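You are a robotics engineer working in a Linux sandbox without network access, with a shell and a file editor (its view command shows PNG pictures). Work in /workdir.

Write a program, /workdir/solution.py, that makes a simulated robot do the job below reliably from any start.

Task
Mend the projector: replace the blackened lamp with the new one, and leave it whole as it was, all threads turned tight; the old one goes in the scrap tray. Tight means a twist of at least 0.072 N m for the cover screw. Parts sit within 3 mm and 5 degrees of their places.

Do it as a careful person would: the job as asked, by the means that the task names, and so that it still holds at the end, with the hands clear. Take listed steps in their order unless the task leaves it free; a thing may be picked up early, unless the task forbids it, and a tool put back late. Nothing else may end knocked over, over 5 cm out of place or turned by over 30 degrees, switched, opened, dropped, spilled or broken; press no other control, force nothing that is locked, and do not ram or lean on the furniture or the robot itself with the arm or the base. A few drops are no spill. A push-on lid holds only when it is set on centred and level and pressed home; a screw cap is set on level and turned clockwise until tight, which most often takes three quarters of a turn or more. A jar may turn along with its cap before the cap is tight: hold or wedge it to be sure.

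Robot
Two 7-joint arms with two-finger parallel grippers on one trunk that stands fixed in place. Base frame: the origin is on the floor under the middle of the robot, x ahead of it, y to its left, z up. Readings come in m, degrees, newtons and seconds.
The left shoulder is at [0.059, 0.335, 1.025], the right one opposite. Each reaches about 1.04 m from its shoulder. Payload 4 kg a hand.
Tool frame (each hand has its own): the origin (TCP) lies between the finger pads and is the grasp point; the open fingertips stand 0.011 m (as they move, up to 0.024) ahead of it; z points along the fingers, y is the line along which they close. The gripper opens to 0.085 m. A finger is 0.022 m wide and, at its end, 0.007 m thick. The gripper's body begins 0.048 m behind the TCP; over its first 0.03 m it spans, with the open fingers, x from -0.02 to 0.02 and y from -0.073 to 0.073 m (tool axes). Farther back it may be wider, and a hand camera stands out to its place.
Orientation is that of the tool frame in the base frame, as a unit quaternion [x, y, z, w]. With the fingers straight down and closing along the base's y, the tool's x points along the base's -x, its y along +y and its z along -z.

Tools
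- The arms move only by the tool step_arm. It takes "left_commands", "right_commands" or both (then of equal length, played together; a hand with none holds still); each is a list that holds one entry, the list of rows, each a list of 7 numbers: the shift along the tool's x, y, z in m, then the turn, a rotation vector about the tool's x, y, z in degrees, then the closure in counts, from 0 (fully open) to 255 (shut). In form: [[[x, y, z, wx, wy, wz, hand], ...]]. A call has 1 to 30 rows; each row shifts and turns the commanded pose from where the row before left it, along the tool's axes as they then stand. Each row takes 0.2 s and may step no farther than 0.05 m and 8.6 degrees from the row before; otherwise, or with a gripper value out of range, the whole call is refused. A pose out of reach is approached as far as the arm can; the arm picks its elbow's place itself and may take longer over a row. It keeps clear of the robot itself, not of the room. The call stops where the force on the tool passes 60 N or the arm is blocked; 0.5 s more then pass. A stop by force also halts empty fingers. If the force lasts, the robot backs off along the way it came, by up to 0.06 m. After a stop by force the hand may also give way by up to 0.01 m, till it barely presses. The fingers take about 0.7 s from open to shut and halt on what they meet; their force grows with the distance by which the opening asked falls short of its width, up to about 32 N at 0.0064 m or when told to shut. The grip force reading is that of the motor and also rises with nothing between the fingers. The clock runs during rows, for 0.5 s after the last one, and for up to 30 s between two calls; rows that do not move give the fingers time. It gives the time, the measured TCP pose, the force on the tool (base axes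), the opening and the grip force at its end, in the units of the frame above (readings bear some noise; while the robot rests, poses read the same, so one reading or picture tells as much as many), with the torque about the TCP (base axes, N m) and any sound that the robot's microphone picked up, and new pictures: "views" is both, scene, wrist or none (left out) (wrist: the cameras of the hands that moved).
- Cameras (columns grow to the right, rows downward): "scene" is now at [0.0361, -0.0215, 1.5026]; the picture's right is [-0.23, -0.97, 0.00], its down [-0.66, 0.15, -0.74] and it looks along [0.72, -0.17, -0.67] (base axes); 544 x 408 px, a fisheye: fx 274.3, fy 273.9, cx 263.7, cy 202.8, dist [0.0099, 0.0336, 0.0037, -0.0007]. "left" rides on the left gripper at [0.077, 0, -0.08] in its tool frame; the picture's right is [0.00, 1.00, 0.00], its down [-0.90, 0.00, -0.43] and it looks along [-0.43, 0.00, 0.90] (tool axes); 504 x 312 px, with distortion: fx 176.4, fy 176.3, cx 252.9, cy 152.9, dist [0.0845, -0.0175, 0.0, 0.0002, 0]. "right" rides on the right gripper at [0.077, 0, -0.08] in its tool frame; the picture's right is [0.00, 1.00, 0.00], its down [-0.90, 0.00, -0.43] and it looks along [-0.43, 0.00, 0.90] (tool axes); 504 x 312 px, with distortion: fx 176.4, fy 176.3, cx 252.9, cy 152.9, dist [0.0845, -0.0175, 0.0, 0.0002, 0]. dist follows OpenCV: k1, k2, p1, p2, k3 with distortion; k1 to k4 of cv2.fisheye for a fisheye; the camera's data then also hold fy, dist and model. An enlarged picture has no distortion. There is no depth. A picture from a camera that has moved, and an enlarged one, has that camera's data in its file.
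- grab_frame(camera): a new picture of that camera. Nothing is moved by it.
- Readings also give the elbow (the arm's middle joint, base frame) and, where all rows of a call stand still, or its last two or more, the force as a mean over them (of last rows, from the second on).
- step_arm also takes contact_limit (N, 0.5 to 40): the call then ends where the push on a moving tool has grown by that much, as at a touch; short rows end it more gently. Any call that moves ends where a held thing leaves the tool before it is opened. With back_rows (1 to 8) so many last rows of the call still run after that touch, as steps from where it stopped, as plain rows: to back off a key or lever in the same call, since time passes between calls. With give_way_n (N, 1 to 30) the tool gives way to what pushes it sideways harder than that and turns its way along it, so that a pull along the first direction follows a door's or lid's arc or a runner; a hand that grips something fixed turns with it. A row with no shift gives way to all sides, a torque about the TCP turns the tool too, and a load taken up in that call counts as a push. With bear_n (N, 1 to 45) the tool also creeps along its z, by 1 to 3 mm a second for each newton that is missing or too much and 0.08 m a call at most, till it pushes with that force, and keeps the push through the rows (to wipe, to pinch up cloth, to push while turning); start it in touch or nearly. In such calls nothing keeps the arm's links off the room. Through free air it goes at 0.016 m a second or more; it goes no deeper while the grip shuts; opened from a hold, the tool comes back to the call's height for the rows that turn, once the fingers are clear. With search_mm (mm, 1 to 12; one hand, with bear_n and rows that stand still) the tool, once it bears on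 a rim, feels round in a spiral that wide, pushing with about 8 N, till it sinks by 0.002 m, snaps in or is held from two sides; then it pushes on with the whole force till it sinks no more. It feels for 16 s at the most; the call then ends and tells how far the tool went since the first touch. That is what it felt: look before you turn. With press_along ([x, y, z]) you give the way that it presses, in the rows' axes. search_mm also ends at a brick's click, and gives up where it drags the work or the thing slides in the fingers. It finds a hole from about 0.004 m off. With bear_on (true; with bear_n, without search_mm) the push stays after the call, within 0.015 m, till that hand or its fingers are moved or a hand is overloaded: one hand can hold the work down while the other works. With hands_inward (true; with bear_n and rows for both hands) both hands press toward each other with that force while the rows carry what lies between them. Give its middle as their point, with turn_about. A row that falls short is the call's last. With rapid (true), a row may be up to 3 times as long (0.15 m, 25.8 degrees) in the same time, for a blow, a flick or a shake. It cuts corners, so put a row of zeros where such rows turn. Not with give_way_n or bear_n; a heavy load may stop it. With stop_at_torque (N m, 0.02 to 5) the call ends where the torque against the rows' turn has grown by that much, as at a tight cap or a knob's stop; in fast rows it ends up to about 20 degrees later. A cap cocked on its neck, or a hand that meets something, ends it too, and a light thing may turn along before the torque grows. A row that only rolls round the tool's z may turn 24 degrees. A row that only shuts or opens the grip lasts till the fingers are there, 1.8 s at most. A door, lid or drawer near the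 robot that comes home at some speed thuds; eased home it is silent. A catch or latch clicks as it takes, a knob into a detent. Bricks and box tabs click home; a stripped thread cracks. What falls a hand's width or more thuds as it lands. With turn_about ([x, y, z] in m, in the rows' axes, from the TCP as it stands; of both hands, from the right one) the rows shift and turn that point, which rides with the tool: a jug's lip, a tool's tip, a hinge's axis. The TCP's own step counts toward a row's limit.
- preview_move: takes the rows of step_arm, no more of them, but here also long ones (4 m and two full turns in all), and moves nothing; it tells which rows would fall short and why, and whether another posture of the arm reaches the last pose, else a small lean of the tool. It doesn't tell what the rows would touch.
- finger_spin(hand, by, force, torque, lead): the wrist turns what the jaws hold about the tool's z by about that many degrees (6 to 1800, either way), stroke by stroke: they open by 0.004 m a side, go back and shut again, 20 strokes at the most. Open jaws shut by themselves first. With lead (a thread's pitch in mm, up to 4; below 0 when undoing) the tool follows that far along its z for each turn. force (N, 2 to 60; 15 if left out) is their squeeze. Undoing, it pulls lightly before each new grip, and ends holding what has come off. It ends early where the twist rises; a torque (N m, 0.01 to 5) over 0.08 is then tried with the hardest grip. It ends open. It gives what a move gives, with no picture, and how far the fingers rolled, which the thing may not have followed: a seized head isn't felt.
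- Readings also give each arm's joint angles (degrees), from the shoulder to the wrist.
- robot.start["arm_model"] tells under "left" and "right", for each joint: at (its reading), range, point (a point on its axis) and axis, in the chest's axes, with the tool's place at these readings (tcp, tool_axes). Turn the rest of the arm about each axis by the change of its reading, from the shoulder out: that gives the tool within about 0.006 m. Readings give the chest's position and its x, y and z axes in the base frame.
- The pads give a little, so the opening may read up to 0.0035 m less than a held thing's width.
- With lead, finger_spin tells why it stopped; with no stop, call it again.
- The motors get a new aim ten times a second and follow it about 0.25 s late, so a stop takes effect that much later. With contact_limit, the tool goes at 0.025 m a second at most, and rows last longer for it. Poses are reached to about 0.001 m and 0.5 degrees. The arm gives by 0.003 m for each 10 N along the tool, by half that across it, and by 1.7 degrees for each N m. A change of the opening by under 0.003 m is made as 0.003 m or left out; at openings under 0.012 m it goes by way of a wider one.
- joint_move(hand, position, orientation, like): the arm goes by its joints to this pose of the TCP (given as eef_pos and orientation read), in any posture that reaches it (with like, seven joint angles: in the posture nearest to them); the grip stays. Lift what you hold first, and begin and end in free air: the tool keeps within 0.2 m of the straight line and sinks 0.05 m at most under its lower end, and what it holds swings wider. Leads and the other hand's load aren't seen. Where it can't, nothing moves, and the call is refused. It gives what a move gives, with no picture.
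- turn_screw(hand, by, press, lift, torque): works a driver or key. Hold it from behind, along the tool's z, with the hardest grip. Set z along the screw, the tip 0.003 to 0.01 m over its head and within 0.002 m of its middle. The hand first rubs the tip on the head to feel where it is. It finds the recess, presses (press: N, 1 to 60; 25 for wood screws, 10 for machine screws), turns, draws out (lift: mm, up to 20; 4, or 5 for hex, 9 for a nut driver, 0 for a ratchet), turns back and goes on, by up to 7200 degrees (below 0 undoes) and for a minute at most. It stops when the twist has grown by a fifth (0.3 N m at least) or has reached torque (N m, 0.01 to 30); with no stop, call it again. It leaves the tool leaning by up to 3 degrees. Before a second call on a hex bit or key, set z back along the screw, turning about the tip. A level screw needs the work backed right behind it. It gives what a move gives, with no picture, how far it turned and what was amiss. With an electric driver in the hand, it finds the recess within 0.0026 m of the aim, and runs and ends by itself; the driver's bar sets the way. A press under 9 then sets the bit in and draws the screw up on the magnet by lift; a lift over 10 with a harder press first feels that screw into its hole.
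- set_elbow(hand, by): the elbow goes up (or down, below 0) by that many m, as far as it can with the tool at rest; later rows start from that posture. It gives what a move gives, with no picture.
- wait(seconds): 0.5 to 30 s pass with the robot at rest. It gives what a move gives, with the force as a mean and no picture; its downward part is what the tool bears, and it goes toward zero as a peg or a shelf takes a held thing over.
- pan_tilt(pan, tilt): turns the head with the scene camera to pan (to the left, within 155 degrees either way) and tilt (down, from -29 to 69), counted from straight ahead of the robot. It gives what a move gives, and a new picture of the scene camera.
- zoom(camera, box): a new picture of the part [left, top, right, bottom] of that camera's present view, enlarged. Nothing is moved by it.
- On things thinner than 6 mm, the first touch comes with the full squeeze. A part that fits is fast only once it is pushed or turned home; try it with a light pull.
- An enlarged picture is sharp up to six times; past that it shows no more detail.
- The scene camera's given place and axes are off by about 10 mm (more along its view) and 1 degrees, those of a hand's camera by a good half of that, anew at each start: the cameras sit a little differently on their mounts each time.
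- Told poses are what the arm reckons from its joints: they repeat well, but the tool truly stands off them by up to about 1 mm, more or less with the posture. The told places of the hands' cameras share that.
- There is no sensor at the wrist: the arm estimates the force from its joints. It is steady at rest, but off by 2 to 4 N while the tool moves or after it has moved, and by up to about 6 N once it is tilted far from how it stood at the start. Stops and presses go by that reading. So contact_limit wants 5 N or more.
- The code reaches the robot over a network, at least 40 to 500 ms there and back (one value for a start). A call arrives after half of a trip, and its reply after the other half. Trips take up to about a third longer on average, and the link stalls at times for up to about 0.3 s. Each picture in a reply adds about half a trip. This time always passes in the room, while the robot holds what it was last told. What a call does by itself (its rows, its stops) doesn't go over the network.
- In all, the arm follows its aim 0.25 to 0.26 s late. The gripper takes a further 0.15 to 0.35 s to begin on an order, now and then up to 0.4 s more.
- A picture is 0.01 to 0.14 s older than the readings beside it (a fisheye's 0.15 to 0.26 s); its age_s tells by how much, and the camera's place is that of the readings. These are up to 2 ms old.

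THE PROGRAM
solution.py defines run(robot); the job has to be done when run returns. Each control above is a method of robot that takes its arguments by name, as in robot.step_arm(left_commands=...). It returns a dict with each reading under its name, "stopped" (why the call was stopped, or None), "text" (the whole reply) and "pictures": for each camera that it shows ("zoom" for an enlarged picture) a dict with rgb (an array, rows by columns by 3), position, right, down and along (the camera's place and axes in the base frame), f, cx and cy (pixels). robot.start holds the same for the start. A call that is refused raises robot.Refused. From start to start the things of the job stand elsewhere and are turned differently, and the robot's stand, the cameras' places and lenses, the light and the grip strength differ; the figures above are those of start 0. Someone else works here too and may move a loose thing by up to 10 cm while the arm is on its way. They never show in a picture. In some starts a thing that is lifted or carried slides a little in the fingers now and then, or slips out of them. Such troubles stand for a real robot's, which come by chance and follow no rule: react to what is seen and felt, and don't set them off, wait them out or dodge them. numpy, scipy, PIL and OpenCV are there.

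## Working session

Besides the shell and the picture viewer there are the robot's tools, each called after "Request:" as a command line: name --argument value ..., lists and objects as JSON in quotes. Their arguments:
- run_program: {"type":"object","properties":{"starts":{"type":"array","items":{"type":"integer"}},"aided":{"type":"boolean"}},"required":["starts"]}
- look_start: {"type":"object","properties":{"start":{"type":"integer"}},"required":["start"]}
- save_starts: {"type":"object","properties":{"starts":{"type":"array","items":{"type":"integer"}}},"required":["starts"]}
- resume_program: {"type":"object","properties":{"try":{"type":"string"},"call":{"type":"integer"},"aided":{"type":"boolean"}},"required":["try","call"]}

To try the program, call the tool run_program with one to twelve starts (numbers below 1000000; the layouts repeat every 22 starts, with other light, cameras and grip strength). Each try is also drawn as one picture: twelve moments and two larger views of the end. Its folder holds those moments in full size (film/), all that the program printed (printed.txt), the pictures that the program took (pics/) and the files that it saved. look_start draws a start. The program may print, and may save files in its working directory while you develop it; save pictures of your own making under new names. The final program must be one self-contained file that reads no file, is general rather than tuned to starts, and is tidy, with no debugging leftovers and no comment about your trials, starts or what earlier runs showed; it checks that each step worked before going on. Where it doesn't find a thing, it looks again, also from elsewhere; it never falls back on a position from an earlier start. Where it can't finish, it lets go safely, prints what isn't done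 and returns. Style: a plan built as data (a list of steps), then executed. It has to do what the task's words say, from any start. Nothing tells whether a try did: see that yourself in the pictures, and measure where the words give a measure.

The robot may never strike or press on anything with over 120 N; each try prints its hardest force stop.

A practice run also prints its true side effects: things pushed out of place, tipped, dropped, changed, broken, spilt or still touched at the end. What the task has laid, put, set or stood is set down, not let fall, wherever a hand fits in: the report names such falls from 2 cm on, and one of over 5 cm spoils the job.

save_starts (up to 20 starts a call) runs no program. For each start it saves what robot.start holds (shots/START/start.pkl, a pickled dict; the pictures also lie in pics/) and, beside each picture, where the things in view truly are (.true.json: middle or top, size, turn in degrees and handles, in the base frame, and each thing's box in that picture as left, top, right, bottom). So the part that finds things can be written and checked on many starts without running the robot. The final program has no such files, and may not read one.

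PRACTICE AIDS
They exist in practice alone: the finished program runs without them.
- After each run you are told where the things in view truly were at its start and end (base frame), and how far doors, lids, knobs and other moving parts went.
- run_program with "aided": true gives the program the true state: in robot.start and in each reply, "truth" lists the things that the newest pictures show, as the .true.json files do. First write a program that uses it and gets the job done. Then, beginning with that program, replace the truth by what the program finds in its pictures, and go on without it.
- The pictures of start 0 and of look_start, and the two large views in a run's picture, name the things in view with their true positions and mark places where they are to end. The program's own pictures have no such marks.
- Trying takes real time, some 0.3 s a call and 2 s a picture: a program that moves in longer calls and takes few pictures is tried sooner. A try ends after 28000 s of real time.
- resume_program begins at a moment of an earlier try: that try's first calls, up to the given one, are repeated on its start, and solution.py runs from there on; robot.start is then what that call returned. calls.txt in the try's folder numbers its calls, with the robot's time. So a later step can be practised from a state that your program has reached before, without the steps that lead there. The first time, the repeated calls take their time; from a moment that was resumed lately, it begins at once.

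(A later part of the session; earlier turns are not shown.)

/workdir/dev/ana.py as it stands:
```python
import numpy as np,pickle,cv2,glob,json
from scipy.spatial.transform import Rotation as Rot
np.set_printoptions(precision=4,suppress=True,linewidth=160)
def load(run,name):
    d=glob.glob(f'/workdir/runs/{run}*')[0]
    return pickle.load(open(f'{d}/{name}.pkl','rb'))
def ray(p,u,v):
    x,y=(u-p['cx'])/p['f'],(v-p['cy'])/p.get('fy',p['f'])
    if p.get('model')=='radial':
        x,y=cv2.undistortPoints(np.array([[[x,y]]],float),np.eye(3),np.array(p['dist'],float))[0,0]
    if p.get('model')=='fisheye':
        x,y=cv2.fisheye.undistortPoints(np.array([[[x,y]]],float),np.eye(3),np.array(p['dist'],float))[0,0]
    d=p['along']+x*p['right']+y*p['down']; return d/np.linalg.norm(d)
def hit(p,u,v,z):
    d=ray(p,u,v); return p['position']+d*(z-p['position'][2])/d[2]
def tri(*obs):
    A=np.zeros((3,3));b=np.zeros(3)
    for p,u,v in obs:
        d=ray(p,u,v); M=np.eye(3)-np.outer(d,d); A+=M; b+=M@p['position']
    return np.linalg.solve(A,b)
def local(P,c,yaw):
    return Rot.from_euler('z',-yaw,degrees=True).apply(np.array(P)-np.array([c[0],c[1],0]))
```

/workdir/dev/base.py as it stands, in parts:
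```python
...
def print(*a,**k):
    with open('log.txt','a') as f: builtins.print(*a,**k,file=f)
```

View /workdir/pics/m.png

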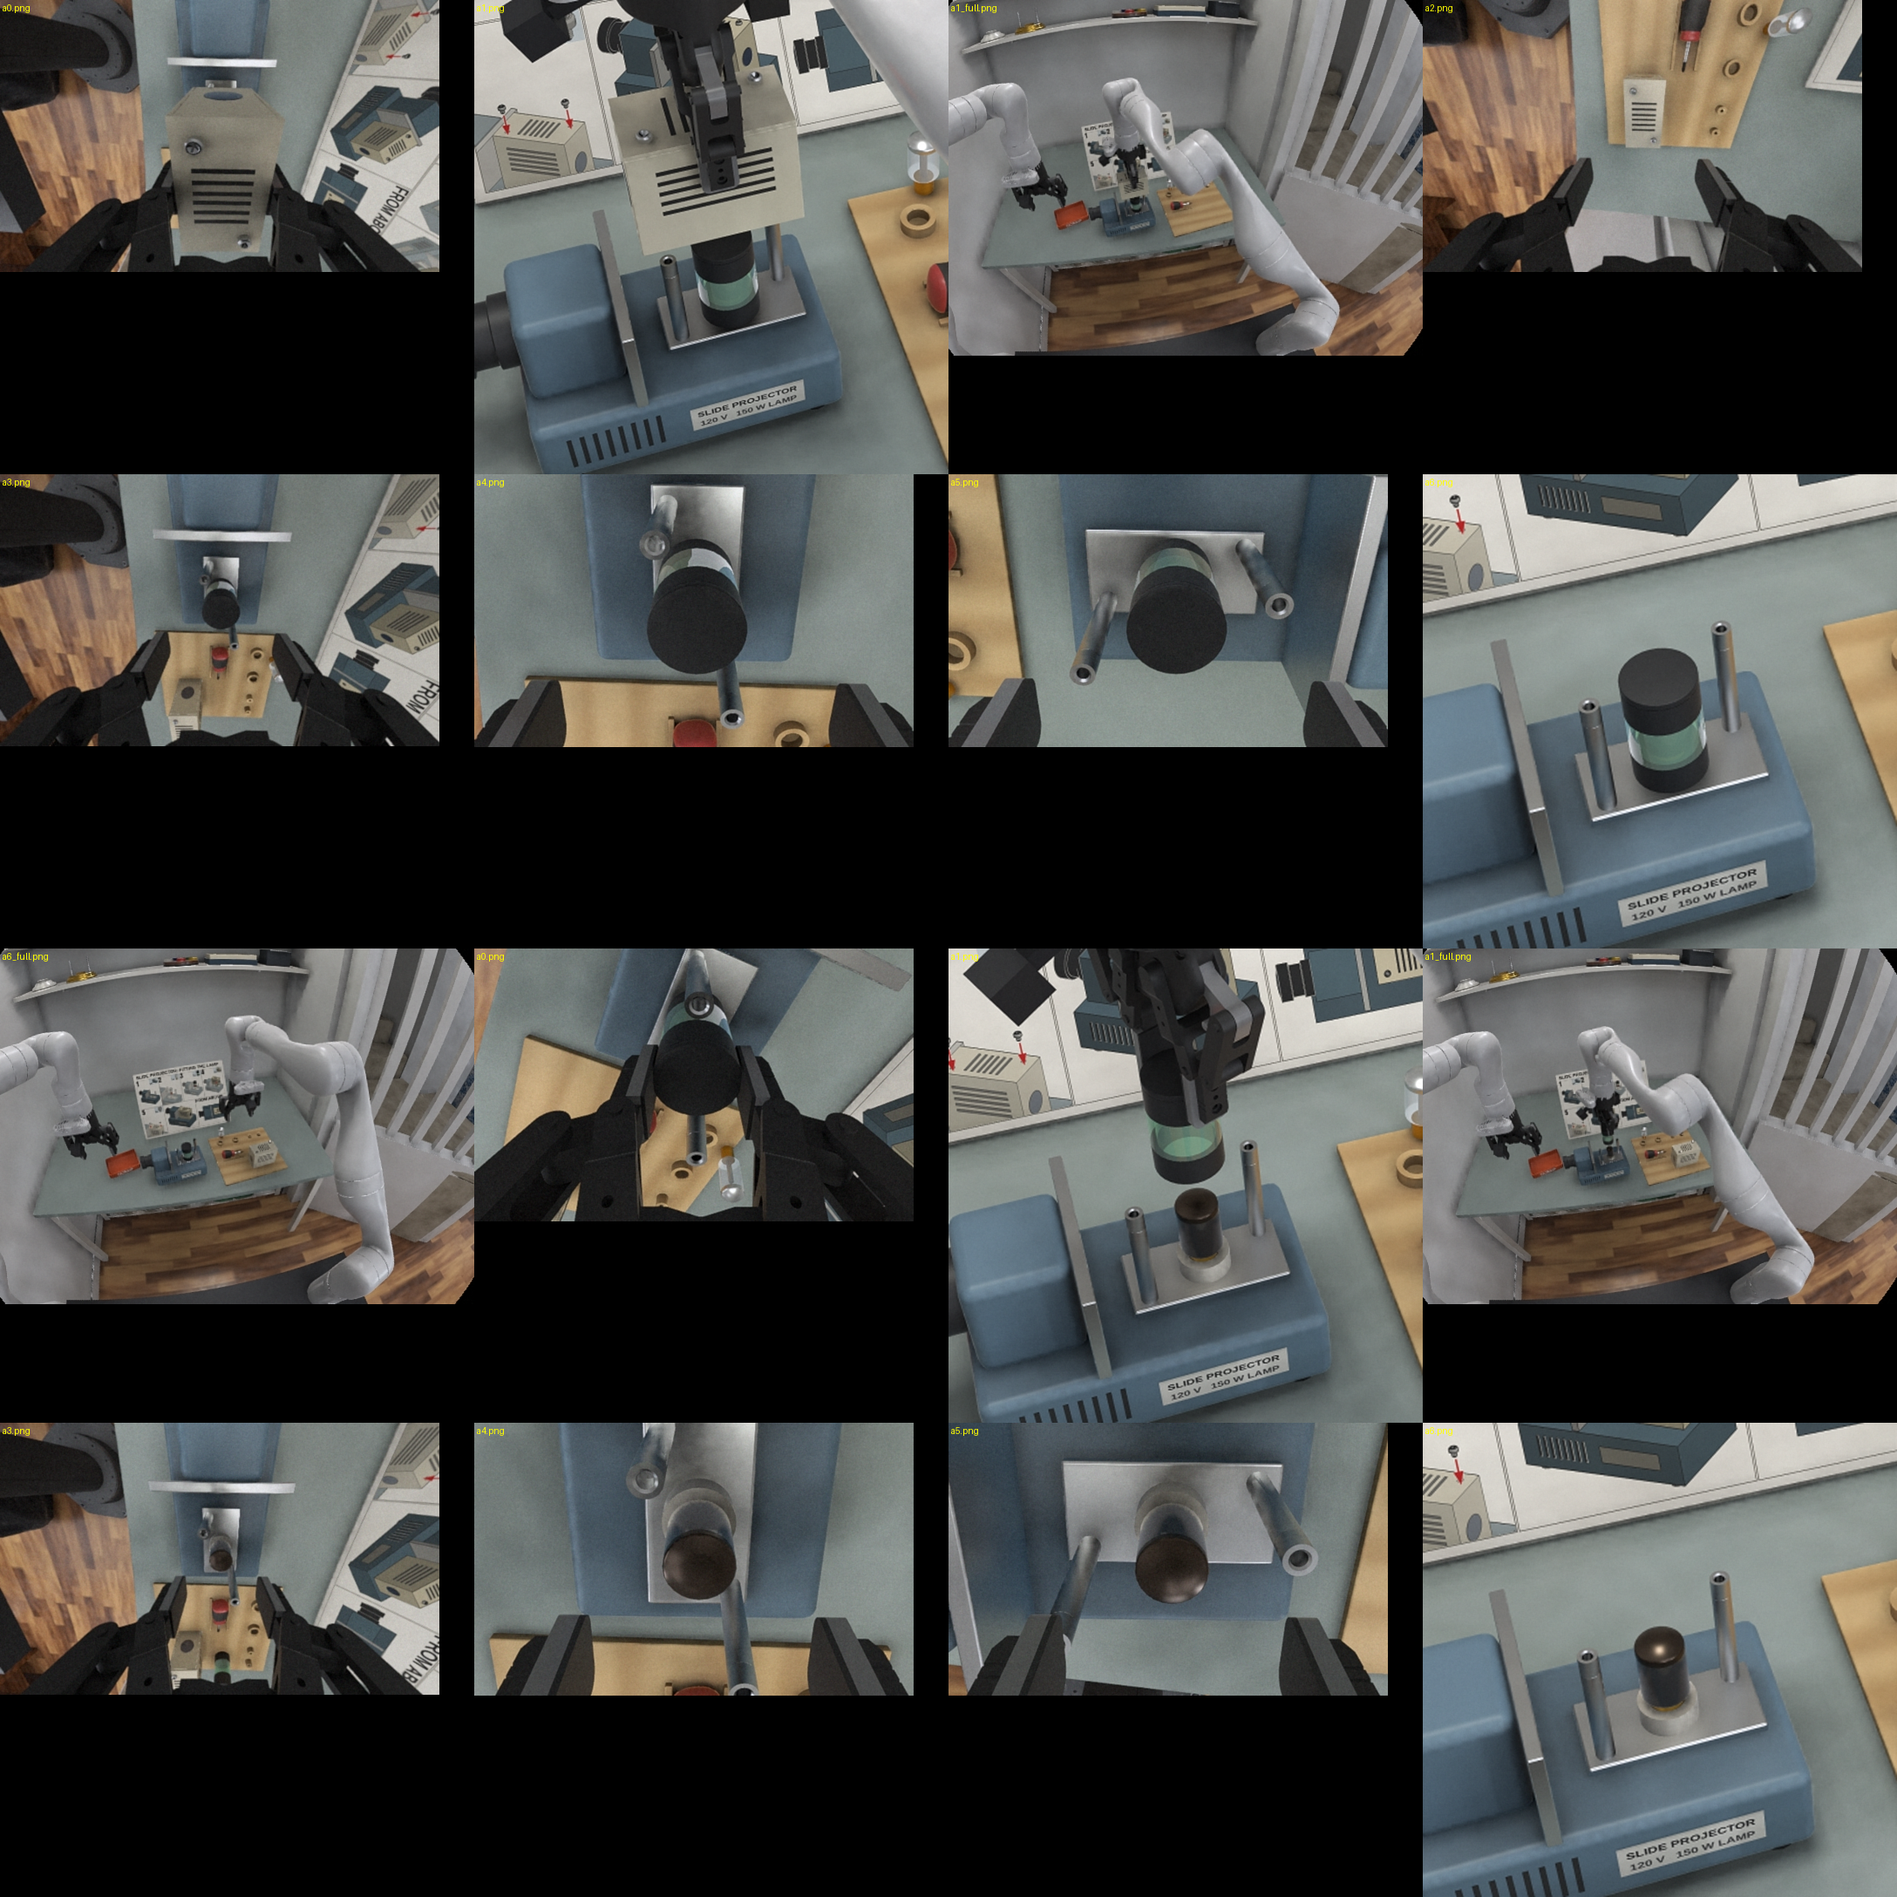

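```bash
cd /workdir && cat > src/00_head.py <<'EOF'
"""Replace the projector's blackened lamp with the new one.

Everything is found with the two hand cameras, by matching the outlines of the known parts.  The stubby
screwdriver breaks the cover screws loose and gives them their last, tight turn; the fingers spin them out and in.
While they are loose, the screws ride in the holes of the cover.

Lengths are in metres and angles in degrees.  A pose is a 4 x 4 matrix, in the base frame unless said otherwise.
"""
from collections import namedtuple
from itertools import product

import cv2
import numpy as np
from scipy.ndimage import map_coordinates
from scipy.spatial.transform import Rotation


class Trouble(Exception):
    """A step did not work."""


# ---------------------------------------------------------------------------------------------------- geometry

X, Y, Z = np.eye(3)
MM = 0.001


def frame(position=(0, 0, 0), axes=np.eye(3)):
    pose = np.eye(4)
    pose[:3, :3], pose[:3, 3] = axes, position
    return pose


def turn(vector):
    """The pose that turns by a rotation vector."""
    return frame(axes=Rotation.from_rotvec(vector, degrees=True).as_matrix())


def turn_of(pose):
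    return Rotation.from_matrix(pose[:3, :3]).as_rotvec(degrees=True)


def turned_about(pose, point, vector):
    return frame(point) @ turn(vector) @ frame(-np.asarray(point)) @ pose


def shifted(pose, by):
    return frame(by) @ pose


def inverse(pose):
    return np.linalg.inv(pose)


def apply(pose, points):
    return np.asarray(points) @ pose[:3, :3].T + pose[:3, 3]


def unit(vector):
    return vector / (np.linalg.norm(vector, axis=-1, keepdims=True) + 1e-12)


def distance(a, b):
    return float(np.linalg.norm(np.subtract(a, b)))


def angle_between(a, b):
    return np.degrees(np.arccos(np.clip(np.sum(unit(a) * unit(b), axis=-1), -1, 1)))


def swing_between(a, b):
    """The least rotation vector that takes direction a to direction b."""
    return unit(np.cross(a, b)) * angle_between(a, b)


def bearing(vector):
    return np.degrees(np.arctan2(vector[1], vector[0]))


def wrapped(angle, period=360):
    return (angle + period / 2) % period - period / 2


def pointing(heading, tilt=0, roll=0):
    """A hand that points down, leans by tilt towards heading and is rolled; unrolled, its camera trails."""
    return frame(axes=Rotation.from_euler("ZYZ", [heading, 180 - tilt, roll], degrees=True).as_matrix())


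EOF
cat > src/20_vision.py <<'EOF'
# ---------------------------------------------------------------------------------------------------- vision

Match = namedtuple("Match", "pose score")


class View:
    """An undistorted picture, with the poses of its camera and of the hand that took it."""

    def __init__(self, picture, hand, mount):
        self.hand, self.camera = hand, hand @ mount
        self.eye, self.axes = self.camera[:3, 3], self.camera[:3, :3]
        self.f, self.centre = picture["f"], complex(picture["cx"], picture["cy"])
        self.rgb = picture["rgb"].astype(np.float32) / max(picture["rgb"].mean(), 1)
        self.slopes = {}

    def project(self, points):
        """Pixels as complex numbers: column + 1j * row."""
        local = (np.asarray(points) - self.eye) @ self.axes
        return self.f * (local[..., 0] + 1j * local[..., 1]) / np.maximum(local[..., 2], MM) + self.centre

    def ray(self, pixel):
        offset = (pixel - self.centre) / self.f
        return unit(self.axes @ [offset.real, offset.imag, 1])

    def shows(self, pixels, margin=0):
        rows, columns = self.rgb.shape[:2]
        return ((pixels.real >= margin) & (pixels.real <= columns - 1 - margin)
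                & (pixels.imag >= margin) & (pixels.imag <= rows - 1 - margin))

    def scale(self, point):
        """Pixels per metre at that point."""
        return self.f / max((point - self.eye) @ self.axes[:, 2], MM)

    def slope(self, tint, blur):
        """The way and steepness in which a tint falls off; for tint None, any change, with its angle doubled."""
        if (tint, blur) not in self.slopes:
            image = cv2.GaussianBlur(self.rgb if tint is None else self.rgb @ np.float32(tint), (0, 0), blur)
            fall = -(cv2.Sobel(image, -1, 1, 0) + 1j * cv2.Sobel(image, -1, 0, 1)) / 8
            if tint is None:
                square = (fall ** 2).mean(axis=2)
                fall = square / np.sqrt(np.abs(square) + 1e-12)
            self.slopes[tint, blur] = fall.astype(np.complex64)
        return self.slopes[tint, blur]

    def edges(self, tint, blur):
        """The slope, with all clear edges made equally steep."""
        if (tint, -blur) not in self.slopes:
            fall = self.slope(tint, blur)
            self.slopes[tint, -blur] = fall / np.hypot(np.abs(fall), np.float32(FAINT_EDGE / blur))
        return self.slopes[tint, -blur]


def pick_up_pixels(image, pixels):
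    return map_coordinates(image, [pixels.imag, pixels.real], order=1)


def outline(view, shapes, pose, spacing):
    """For each shape: its tint and points along its visible outline, with their pixels and outward normals."""
    eye_height = apply(inverse(pose), view.eye)[2]
    corners = [view.project(apply(pose, shape.points)) for shape in shapes]
    hulls = [cv2.convexHull(np.float32([c.real, c.imag]).T.copy(), returnPoints=False)[:, 0] for c in corners]
    found = []
    for shape, corner, hull in zip(shapes, corners, hulls):
        loop = np.array([0, 1]) if len(corner) == 2 else np.append(hull, hull[0])
        run = np.append(0, np.cumsum(np.abs(np.diff(corner[loop]))))
        count = int(np.clip(run[-1] / spacing, 3, 80))
        at = np.interp((np.arange(count) + 0.5) * run[-1] / count, run, np.arange(len(loop)))
        side = np.minimum(at.astype(int), len(loop) - 2)
        a, b, share = loop[side], loop[side + 1], (at - side)[:, None]
        local = shape.points[a] * (1 - share) + shape.points[b] * share
        points = apply(pose, local)
        pixels = view.project(points)
        normals = -1j * np.exp(1j * np.angle(corner[b] - corner[a]))
        seen = np.full(count, shape.tint is not HIDES)
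        for other, other_corner, other_hull in zip(shapes, corners, hulls):
            low, high = other.points[:, 2].min(), other.points[:, 2].max()
            if other is not shape and high > low and len(other_hull) > 2:
                ring = other_corner[other_hull]
                sides = np.exp(-1j * np.angle(np.roll(ring, -1) - ring))
                within = ((pixels[:, None] - ring) * sides).imag.min(axis=1) > 0.3
                between = ((np.minimum(local[:, 2], eye_height) < high - 1e-4)
                           & (np.maximum(local[:, 2], eye_height) > low + 1e-4))
                seen &= ~(within & between)
        if seen.any():
            found.append((shape.tint, points[seen], pixels[seen], normals[seen]))
    return found


def agreement(slope, normals, tint):
    return (slope * np.conj(normals if tint else normals ** 2)).real


def score(view, shapes, pose):
    """How well the picture's edges run along the outline: 0 by chance, 1 at best."""
    votes = [agreement(pick_up_pixels(view.edges(tint, 1.2), pixels), normals, tint)[view.shows(pixels, 2)]
             for tint, _, pixels, normals in outline(view, shapes, pose, 3)]
    votes = np.concatenate(votes + [[]])
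    return float(votes.sum() / max(len(votes), 25))


def slide(view, shapes, pose, reach, blur, normal=Z):
    """The best match that is found by shifting the pose up to reach, in a plane with that normal."""
    middle = apply(pose, middle_of(shapes))
    span = int(reach * view.scale(middle)) + 2
    rows, columns = view.rgb.shape[:2]
    votes, count = np.zeros((2 * span + 1, 2 * span + 1), np.float32), 0
    for tint, _, pixels, normals in outline(view, shapes, pose, 2.5 * blur):
        edges = view.edges(tint, blur)
        count += len(pixels)
        for pixel, weight in zip(np.round(pixels), np.conj(normals if tint else normals ** 2).astype(np.complex64)):
            top, left = int(pixel.imag) - span, int(pixel.real) - span
            r0, r1, c0, c1 = max(top, 0), min(top + 2 * span + 1, rows), max(left, 0), min(left + 2 * span + 1, columns)
            if r0 < r1 and c0 < c1:
                votes[r0 - top:r1 - top, c0 - left:c1 - left] += (edges[r0:r1, c0:c1] * weight).real
    row, column = np.unravel_index(votes.argmax(), votes.shape)
    ray = view.ray(view.project(middle) + complex(column - span, row - span))
    moved = view.eye + ray * ((middle - view.eye) @ normal) / (ray @ normal)
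    return Match(shifted(pose, moved - middle), float(votes.max()) / max(count, 1))


def fit(views, shapes, pose, slack, reaches=(6, 4, 3, 2, 1.5), pivot=None):
    """Draw the outline onto the nearest edges.  slack: how far the pose may shift along and turn about x, y, z."""
    slack = np.append(slack[:3], np.radians(slack[3:]))
    moved = np.zeros(6)
    for reach in reaches:
        about = apply(pose, middle_of(shapes)) if pivot is None else pivot
        steps = np.arange(-reach - 0.5, reach + 0.6, 0.5)
        levers, gaps = [np.zeros((0, 6))], [np.zeros(0)]
        for view in views:
            for tint, points, pixels, normals in outline(view, shapes, pose, 4):
                line = pixels[:, None] + steps * normals[:, None]
                steep = agreement(pick_up_pixels(view.slope(tint, 1.2), line), normals[:, None], tint)
                peak = steep[:, 1:-1].argmax(axis=1) + 1
                before, best, after = (steep[np.arange(len(peak)), peak + k] for k in (-1, 0, 1))
                gap = steps[peak] + 0.25 * (before - after) / np.minimum(before - 2 * best + after, -1e-9)
                good = (best > FAINT_EDGE) & (best >= np.maximum(before, after)) & view.shows(pixels, reach + 2)
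                offset = (pixels - view.centre) / view.f
                push = np.stack([normals.real, normals.imag, -(offset * np.conj(normals)).real], axis=1) @ view.axes.T
                push *= (view.f / np.maximum((points - view.eye) @ view.axes[:, 2], MM))[:, None]
                levers.append(np.hstack([push, np.cross(points - about, push)])[good] * slack)
                gaps.append(gap[good])
        levers, gaps, step = np.vstack(levers), np.concatenate(gaps), np.zeros(6)
        for _ in range(5):
            weights = 1 / (1 + (3 * (gaps - levers @ step) / reach) ** 2)
            step = np.linalg.solve((levers.T * weights) @ levers + np.eye(6), (levers.T * weights) @ gaps - moved)
        moved += step
        pose = shifted(turned_about(pose, about, np.degrees(step[3:] * slack[3:])), step[:3] * slack[:3])
    return Match(pose, float(np.mean([score(view, shapes, pose) for view in views])))


def locate(view, shapes, guesses, reach, slack, normal=Z):
    """The best pose within reach of one of the guesses."""
    blur = float(np.clip(round(1.5 * MM * view.scale(guesses[0][:3, 3])), 1, 3))
    rough = sorted((slide(view, shapes, guess, reach, blur, normal) for guess in guesses), key=lambda m: -m.score)
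    return max((fit([view], shapes, match.pose, slack) for match in rough[:3]), key=lambda m: m.score)


EOF
cat > src/10_parts.py <<'EOF'
# ---------------------------------------------------------------------------------------------------- the parts

Shape = namedtuple("Shape", "points tint")  # a convex body or patch, or a single edge with the tint on its right

# A tint is a mix of red, green and blue that is higher on a shape than round it.
DARK, LIGHT, RED, AMBER, STEEL = (-.33, -.33, -.33), (.33, .33, .33), (.8, -1, 0), (.4, 0, -.9), (1.3, 0, -1)
ANY, HIDES = None, ()  # any edge will do; the shape only hides others
FAINT_EDGE = 0.012


def lathe(profile, tint, at=(0, 0), squareness=2, flat=1):
    """A body round the z axis, from (height, radius) pairs in millimetres."""
    angles = np.linspace(0, 2 * np.pi, 32, endpoint=False)
    ring = np.stack([np.cos(angles), np.sin(angles)], axis=1)
    ring = ring / np.linalg.norm(ring, squareness, axis=1, keepdims=True) * [flat, 1]
    return Shape(MM * np.vstack([np.c_[at + radius * ring, np.full(32, height)] for height, radius in profile]), tint)


def block(xs, ys, zs, tint=HIDES):
    """A box, from its limits in millimetres."""
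    return Shape(MM * np.array(list(product(xs, ys, zs))), tint)


def middle_of(shapes):
    return np.mean([shape.points.mean(axis=0) for shape in shapes], axis=0)


EOF
cat > dev/mod.py <<'EOF'
import sys,glob,pickle; sys.path.insert(0,'/workdir/dev')
for f in sorted(glob.glob('/workdir/src/[012]*.py')): exec(compile(open(f).read(),f,'exec'))
from ana import load
from PIL import Image
np.set_printoptions(precision=4,suppress=True,linewidth=160)
a_=np.radians(25.5); NOM=frame([.077,0,-.08],np.array([[0,1,0],[-np.cos(a_),0,-np.sin(a_)],[-np.sin(a_),0,np.cos(a_)]]).T)
c_=np.load('/workdir/dev/cal0.npy'); M0=NOM@frame(c_[:3])@turn(np.degrees(c_[3:6]))
def VW(run,name,h='right'):
    p,L=load(run,name); A=np.stack([p['right'],p['down'],p['along']],1); A=Rotation.from_matrix(A).as_matrix()
    v=View(p,frame(L[h+'_eef_pos'],A@NOM[:3,:3].T),M0); v.raw=p['rgb']; return v
def draw(v,shapes,pose,k=1,im=None):
    if im is None: im=cv2.resize((255*(v.raw/255.)**.8).astype(np.uint8),None,fx=k,fy=k,interpolation=cv2.INTER_CUBIC)
    for t,_,px,n in outline(v,shapes,pose,4):
        for u in px:
            if abs(u)<3000: cv2.circle(im,(int(round((u.real+.5)*k-.5)),int(round((u.imag+.5)*k-.5))),0 if k==1 else 1,(0,255,0),-1)
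    return im
def mont(ims,n,name='m'):
    h=max(i.shape[0] for i in ims); w=max(i.shape[1] for i in ims); M=np.zeros((h*((len(ims)+n-1)//n),w*n,3),np.uint8)
    for i,im in enumerate(ims): M[h*(i//n):h*(i//n)+im.shape[0],w*(i%n):w*(i%n)+im.shape[1]]=im
    Image.fromarray(M).save(f'/workdir/pics/{name}.png')
def tri(*obs):
    A=np.zeros((3,3));b=np.zeros(3)
    for v,uv in obs:
        d=v.ray(complex(*uv)); M=np.eye(3)-np.outer(d,d); A+=M; b+=M@v.eye
    return np.linalg.solve(A,b)
def tune(make,g,views,pose,slack,steps=(.5,.25,.12,.06)):
    from scipy.optimize import minimize
    g=np.array(g,float)
    def sc(g,poses):
        t=0
        for v,P in zip(views,poses):
            for tint,_,px,n in outline(v,make(g),P,2):
                ok=v.shows(px,2); s=agreement(pick_up_pixels(v.slope(tint,1.2),px),n,tint)[ok]; t+=np.sqrt(np.maximum(s,0)).mean()*ok.sum()**.5 if ok.any() else 0
        return t
    for st in steps:
        pose=fit(views,make(g),pose,slack).pose; poses=[fit([v],make(g),pose,[.0003]*3+[0,0,0]).pose for v in views]; best=sc(g,poses)
        for _ in range(2):
          for i in range(len(g)):
            for d in(st,-st):
                h=g.copy(); h[i]+=d; s=sc(h,poses)
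                if s>best: best,g=s,h; break
    return g,pose
EOF
cd dev && python3 - <<'EOF'
from mod import *
D=[VW('027','d%d'%i) for i in range(6)]
tip=tri((D[0],(99,130)),(D[1],(104,112)),(D[2],(252,288)),(D[3],(434,134))); butt=tri((D[0],(433,130)),(D[3],(71,130)),(D[1],(425,130)))
print(tip,butt,distance(tip,butt),angle_between(butt-tip,Z),bearing(tip-butt))
z=unit(butt-tip); y=unit(np.cross(Z,z)); pose=frame(tip,np.stack([np.cross(y,z),y,z],1))
def make(g):
    k=dict(squareness=g[0],flat=g[1]/10)
    return [lathe([(0,g[2]),(g[3],g[4]),(g[5],g[6]),(g[7],g[6])],DARK),lathe([(g[7],2.8),(g[8],2.8)],HIDES),
      lathe([(g[8],g[9]),(g[10],g[11]),(g[12],g[13]),(g[14],g[15])],RED,**k),lathe([(g[14],g[15]),(g[16],g[17]),(g[18],g[19]),(g[20],g[21])],DARK,**k),lathe([(g[20],g[21]),(g[22],g[23]),(g[24],g[25]),(g[26],1)],RED,**k)]
g=[3,9.2,.8,2.2,2.2,5,2.8,15,43,8,44.5,12.3,46.5,13.7,54,13.5,64,17,78,18,88,17.3,91,14.5,93.5,9,95]
g,pose=tune(make,g,D,pose,[.003]*3+[3,3,3],(.5,.5,.25,.12)); print(g.round(1).tolist()); print(pose,angle_between(pose[:3,2],Z),[round(score(v,make(g),pose),2) for v in D])
mont([draw(v,make(g),pose) for v in D],3)
EOF
```

```text
[ 0.6764 -0.2367  0.7561] [ 0.668  -0.1407  0.7634] 0.09664885647041314 85.6988427490978 -85.01868033197175
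[2.4, 10.0, 1.0, 1.5, 2.2, 3.4, 2.9, 15.4, 42.5, 7.0, 43.8, 12.3, 45.5, 13.7, 54.0, 12.6, 63.3, 16.7, 77.9, 17.4, 88.9, 16.3, 90.0, 14.6, 92.9, 8.8, 95.4]
[[-0.1566 -0.9825 -0.1006  0.6764]
 [ 0.0911 -0.1158  0.9891 -0.2363]
 [-0.9835  0.1457  0.1077  0.7559]
 [ 0.      0.      0.      1.    ]] 83.82013001278655 [0.75, 0.88, 0.89, 0.88, 0.85, 0.87]
```

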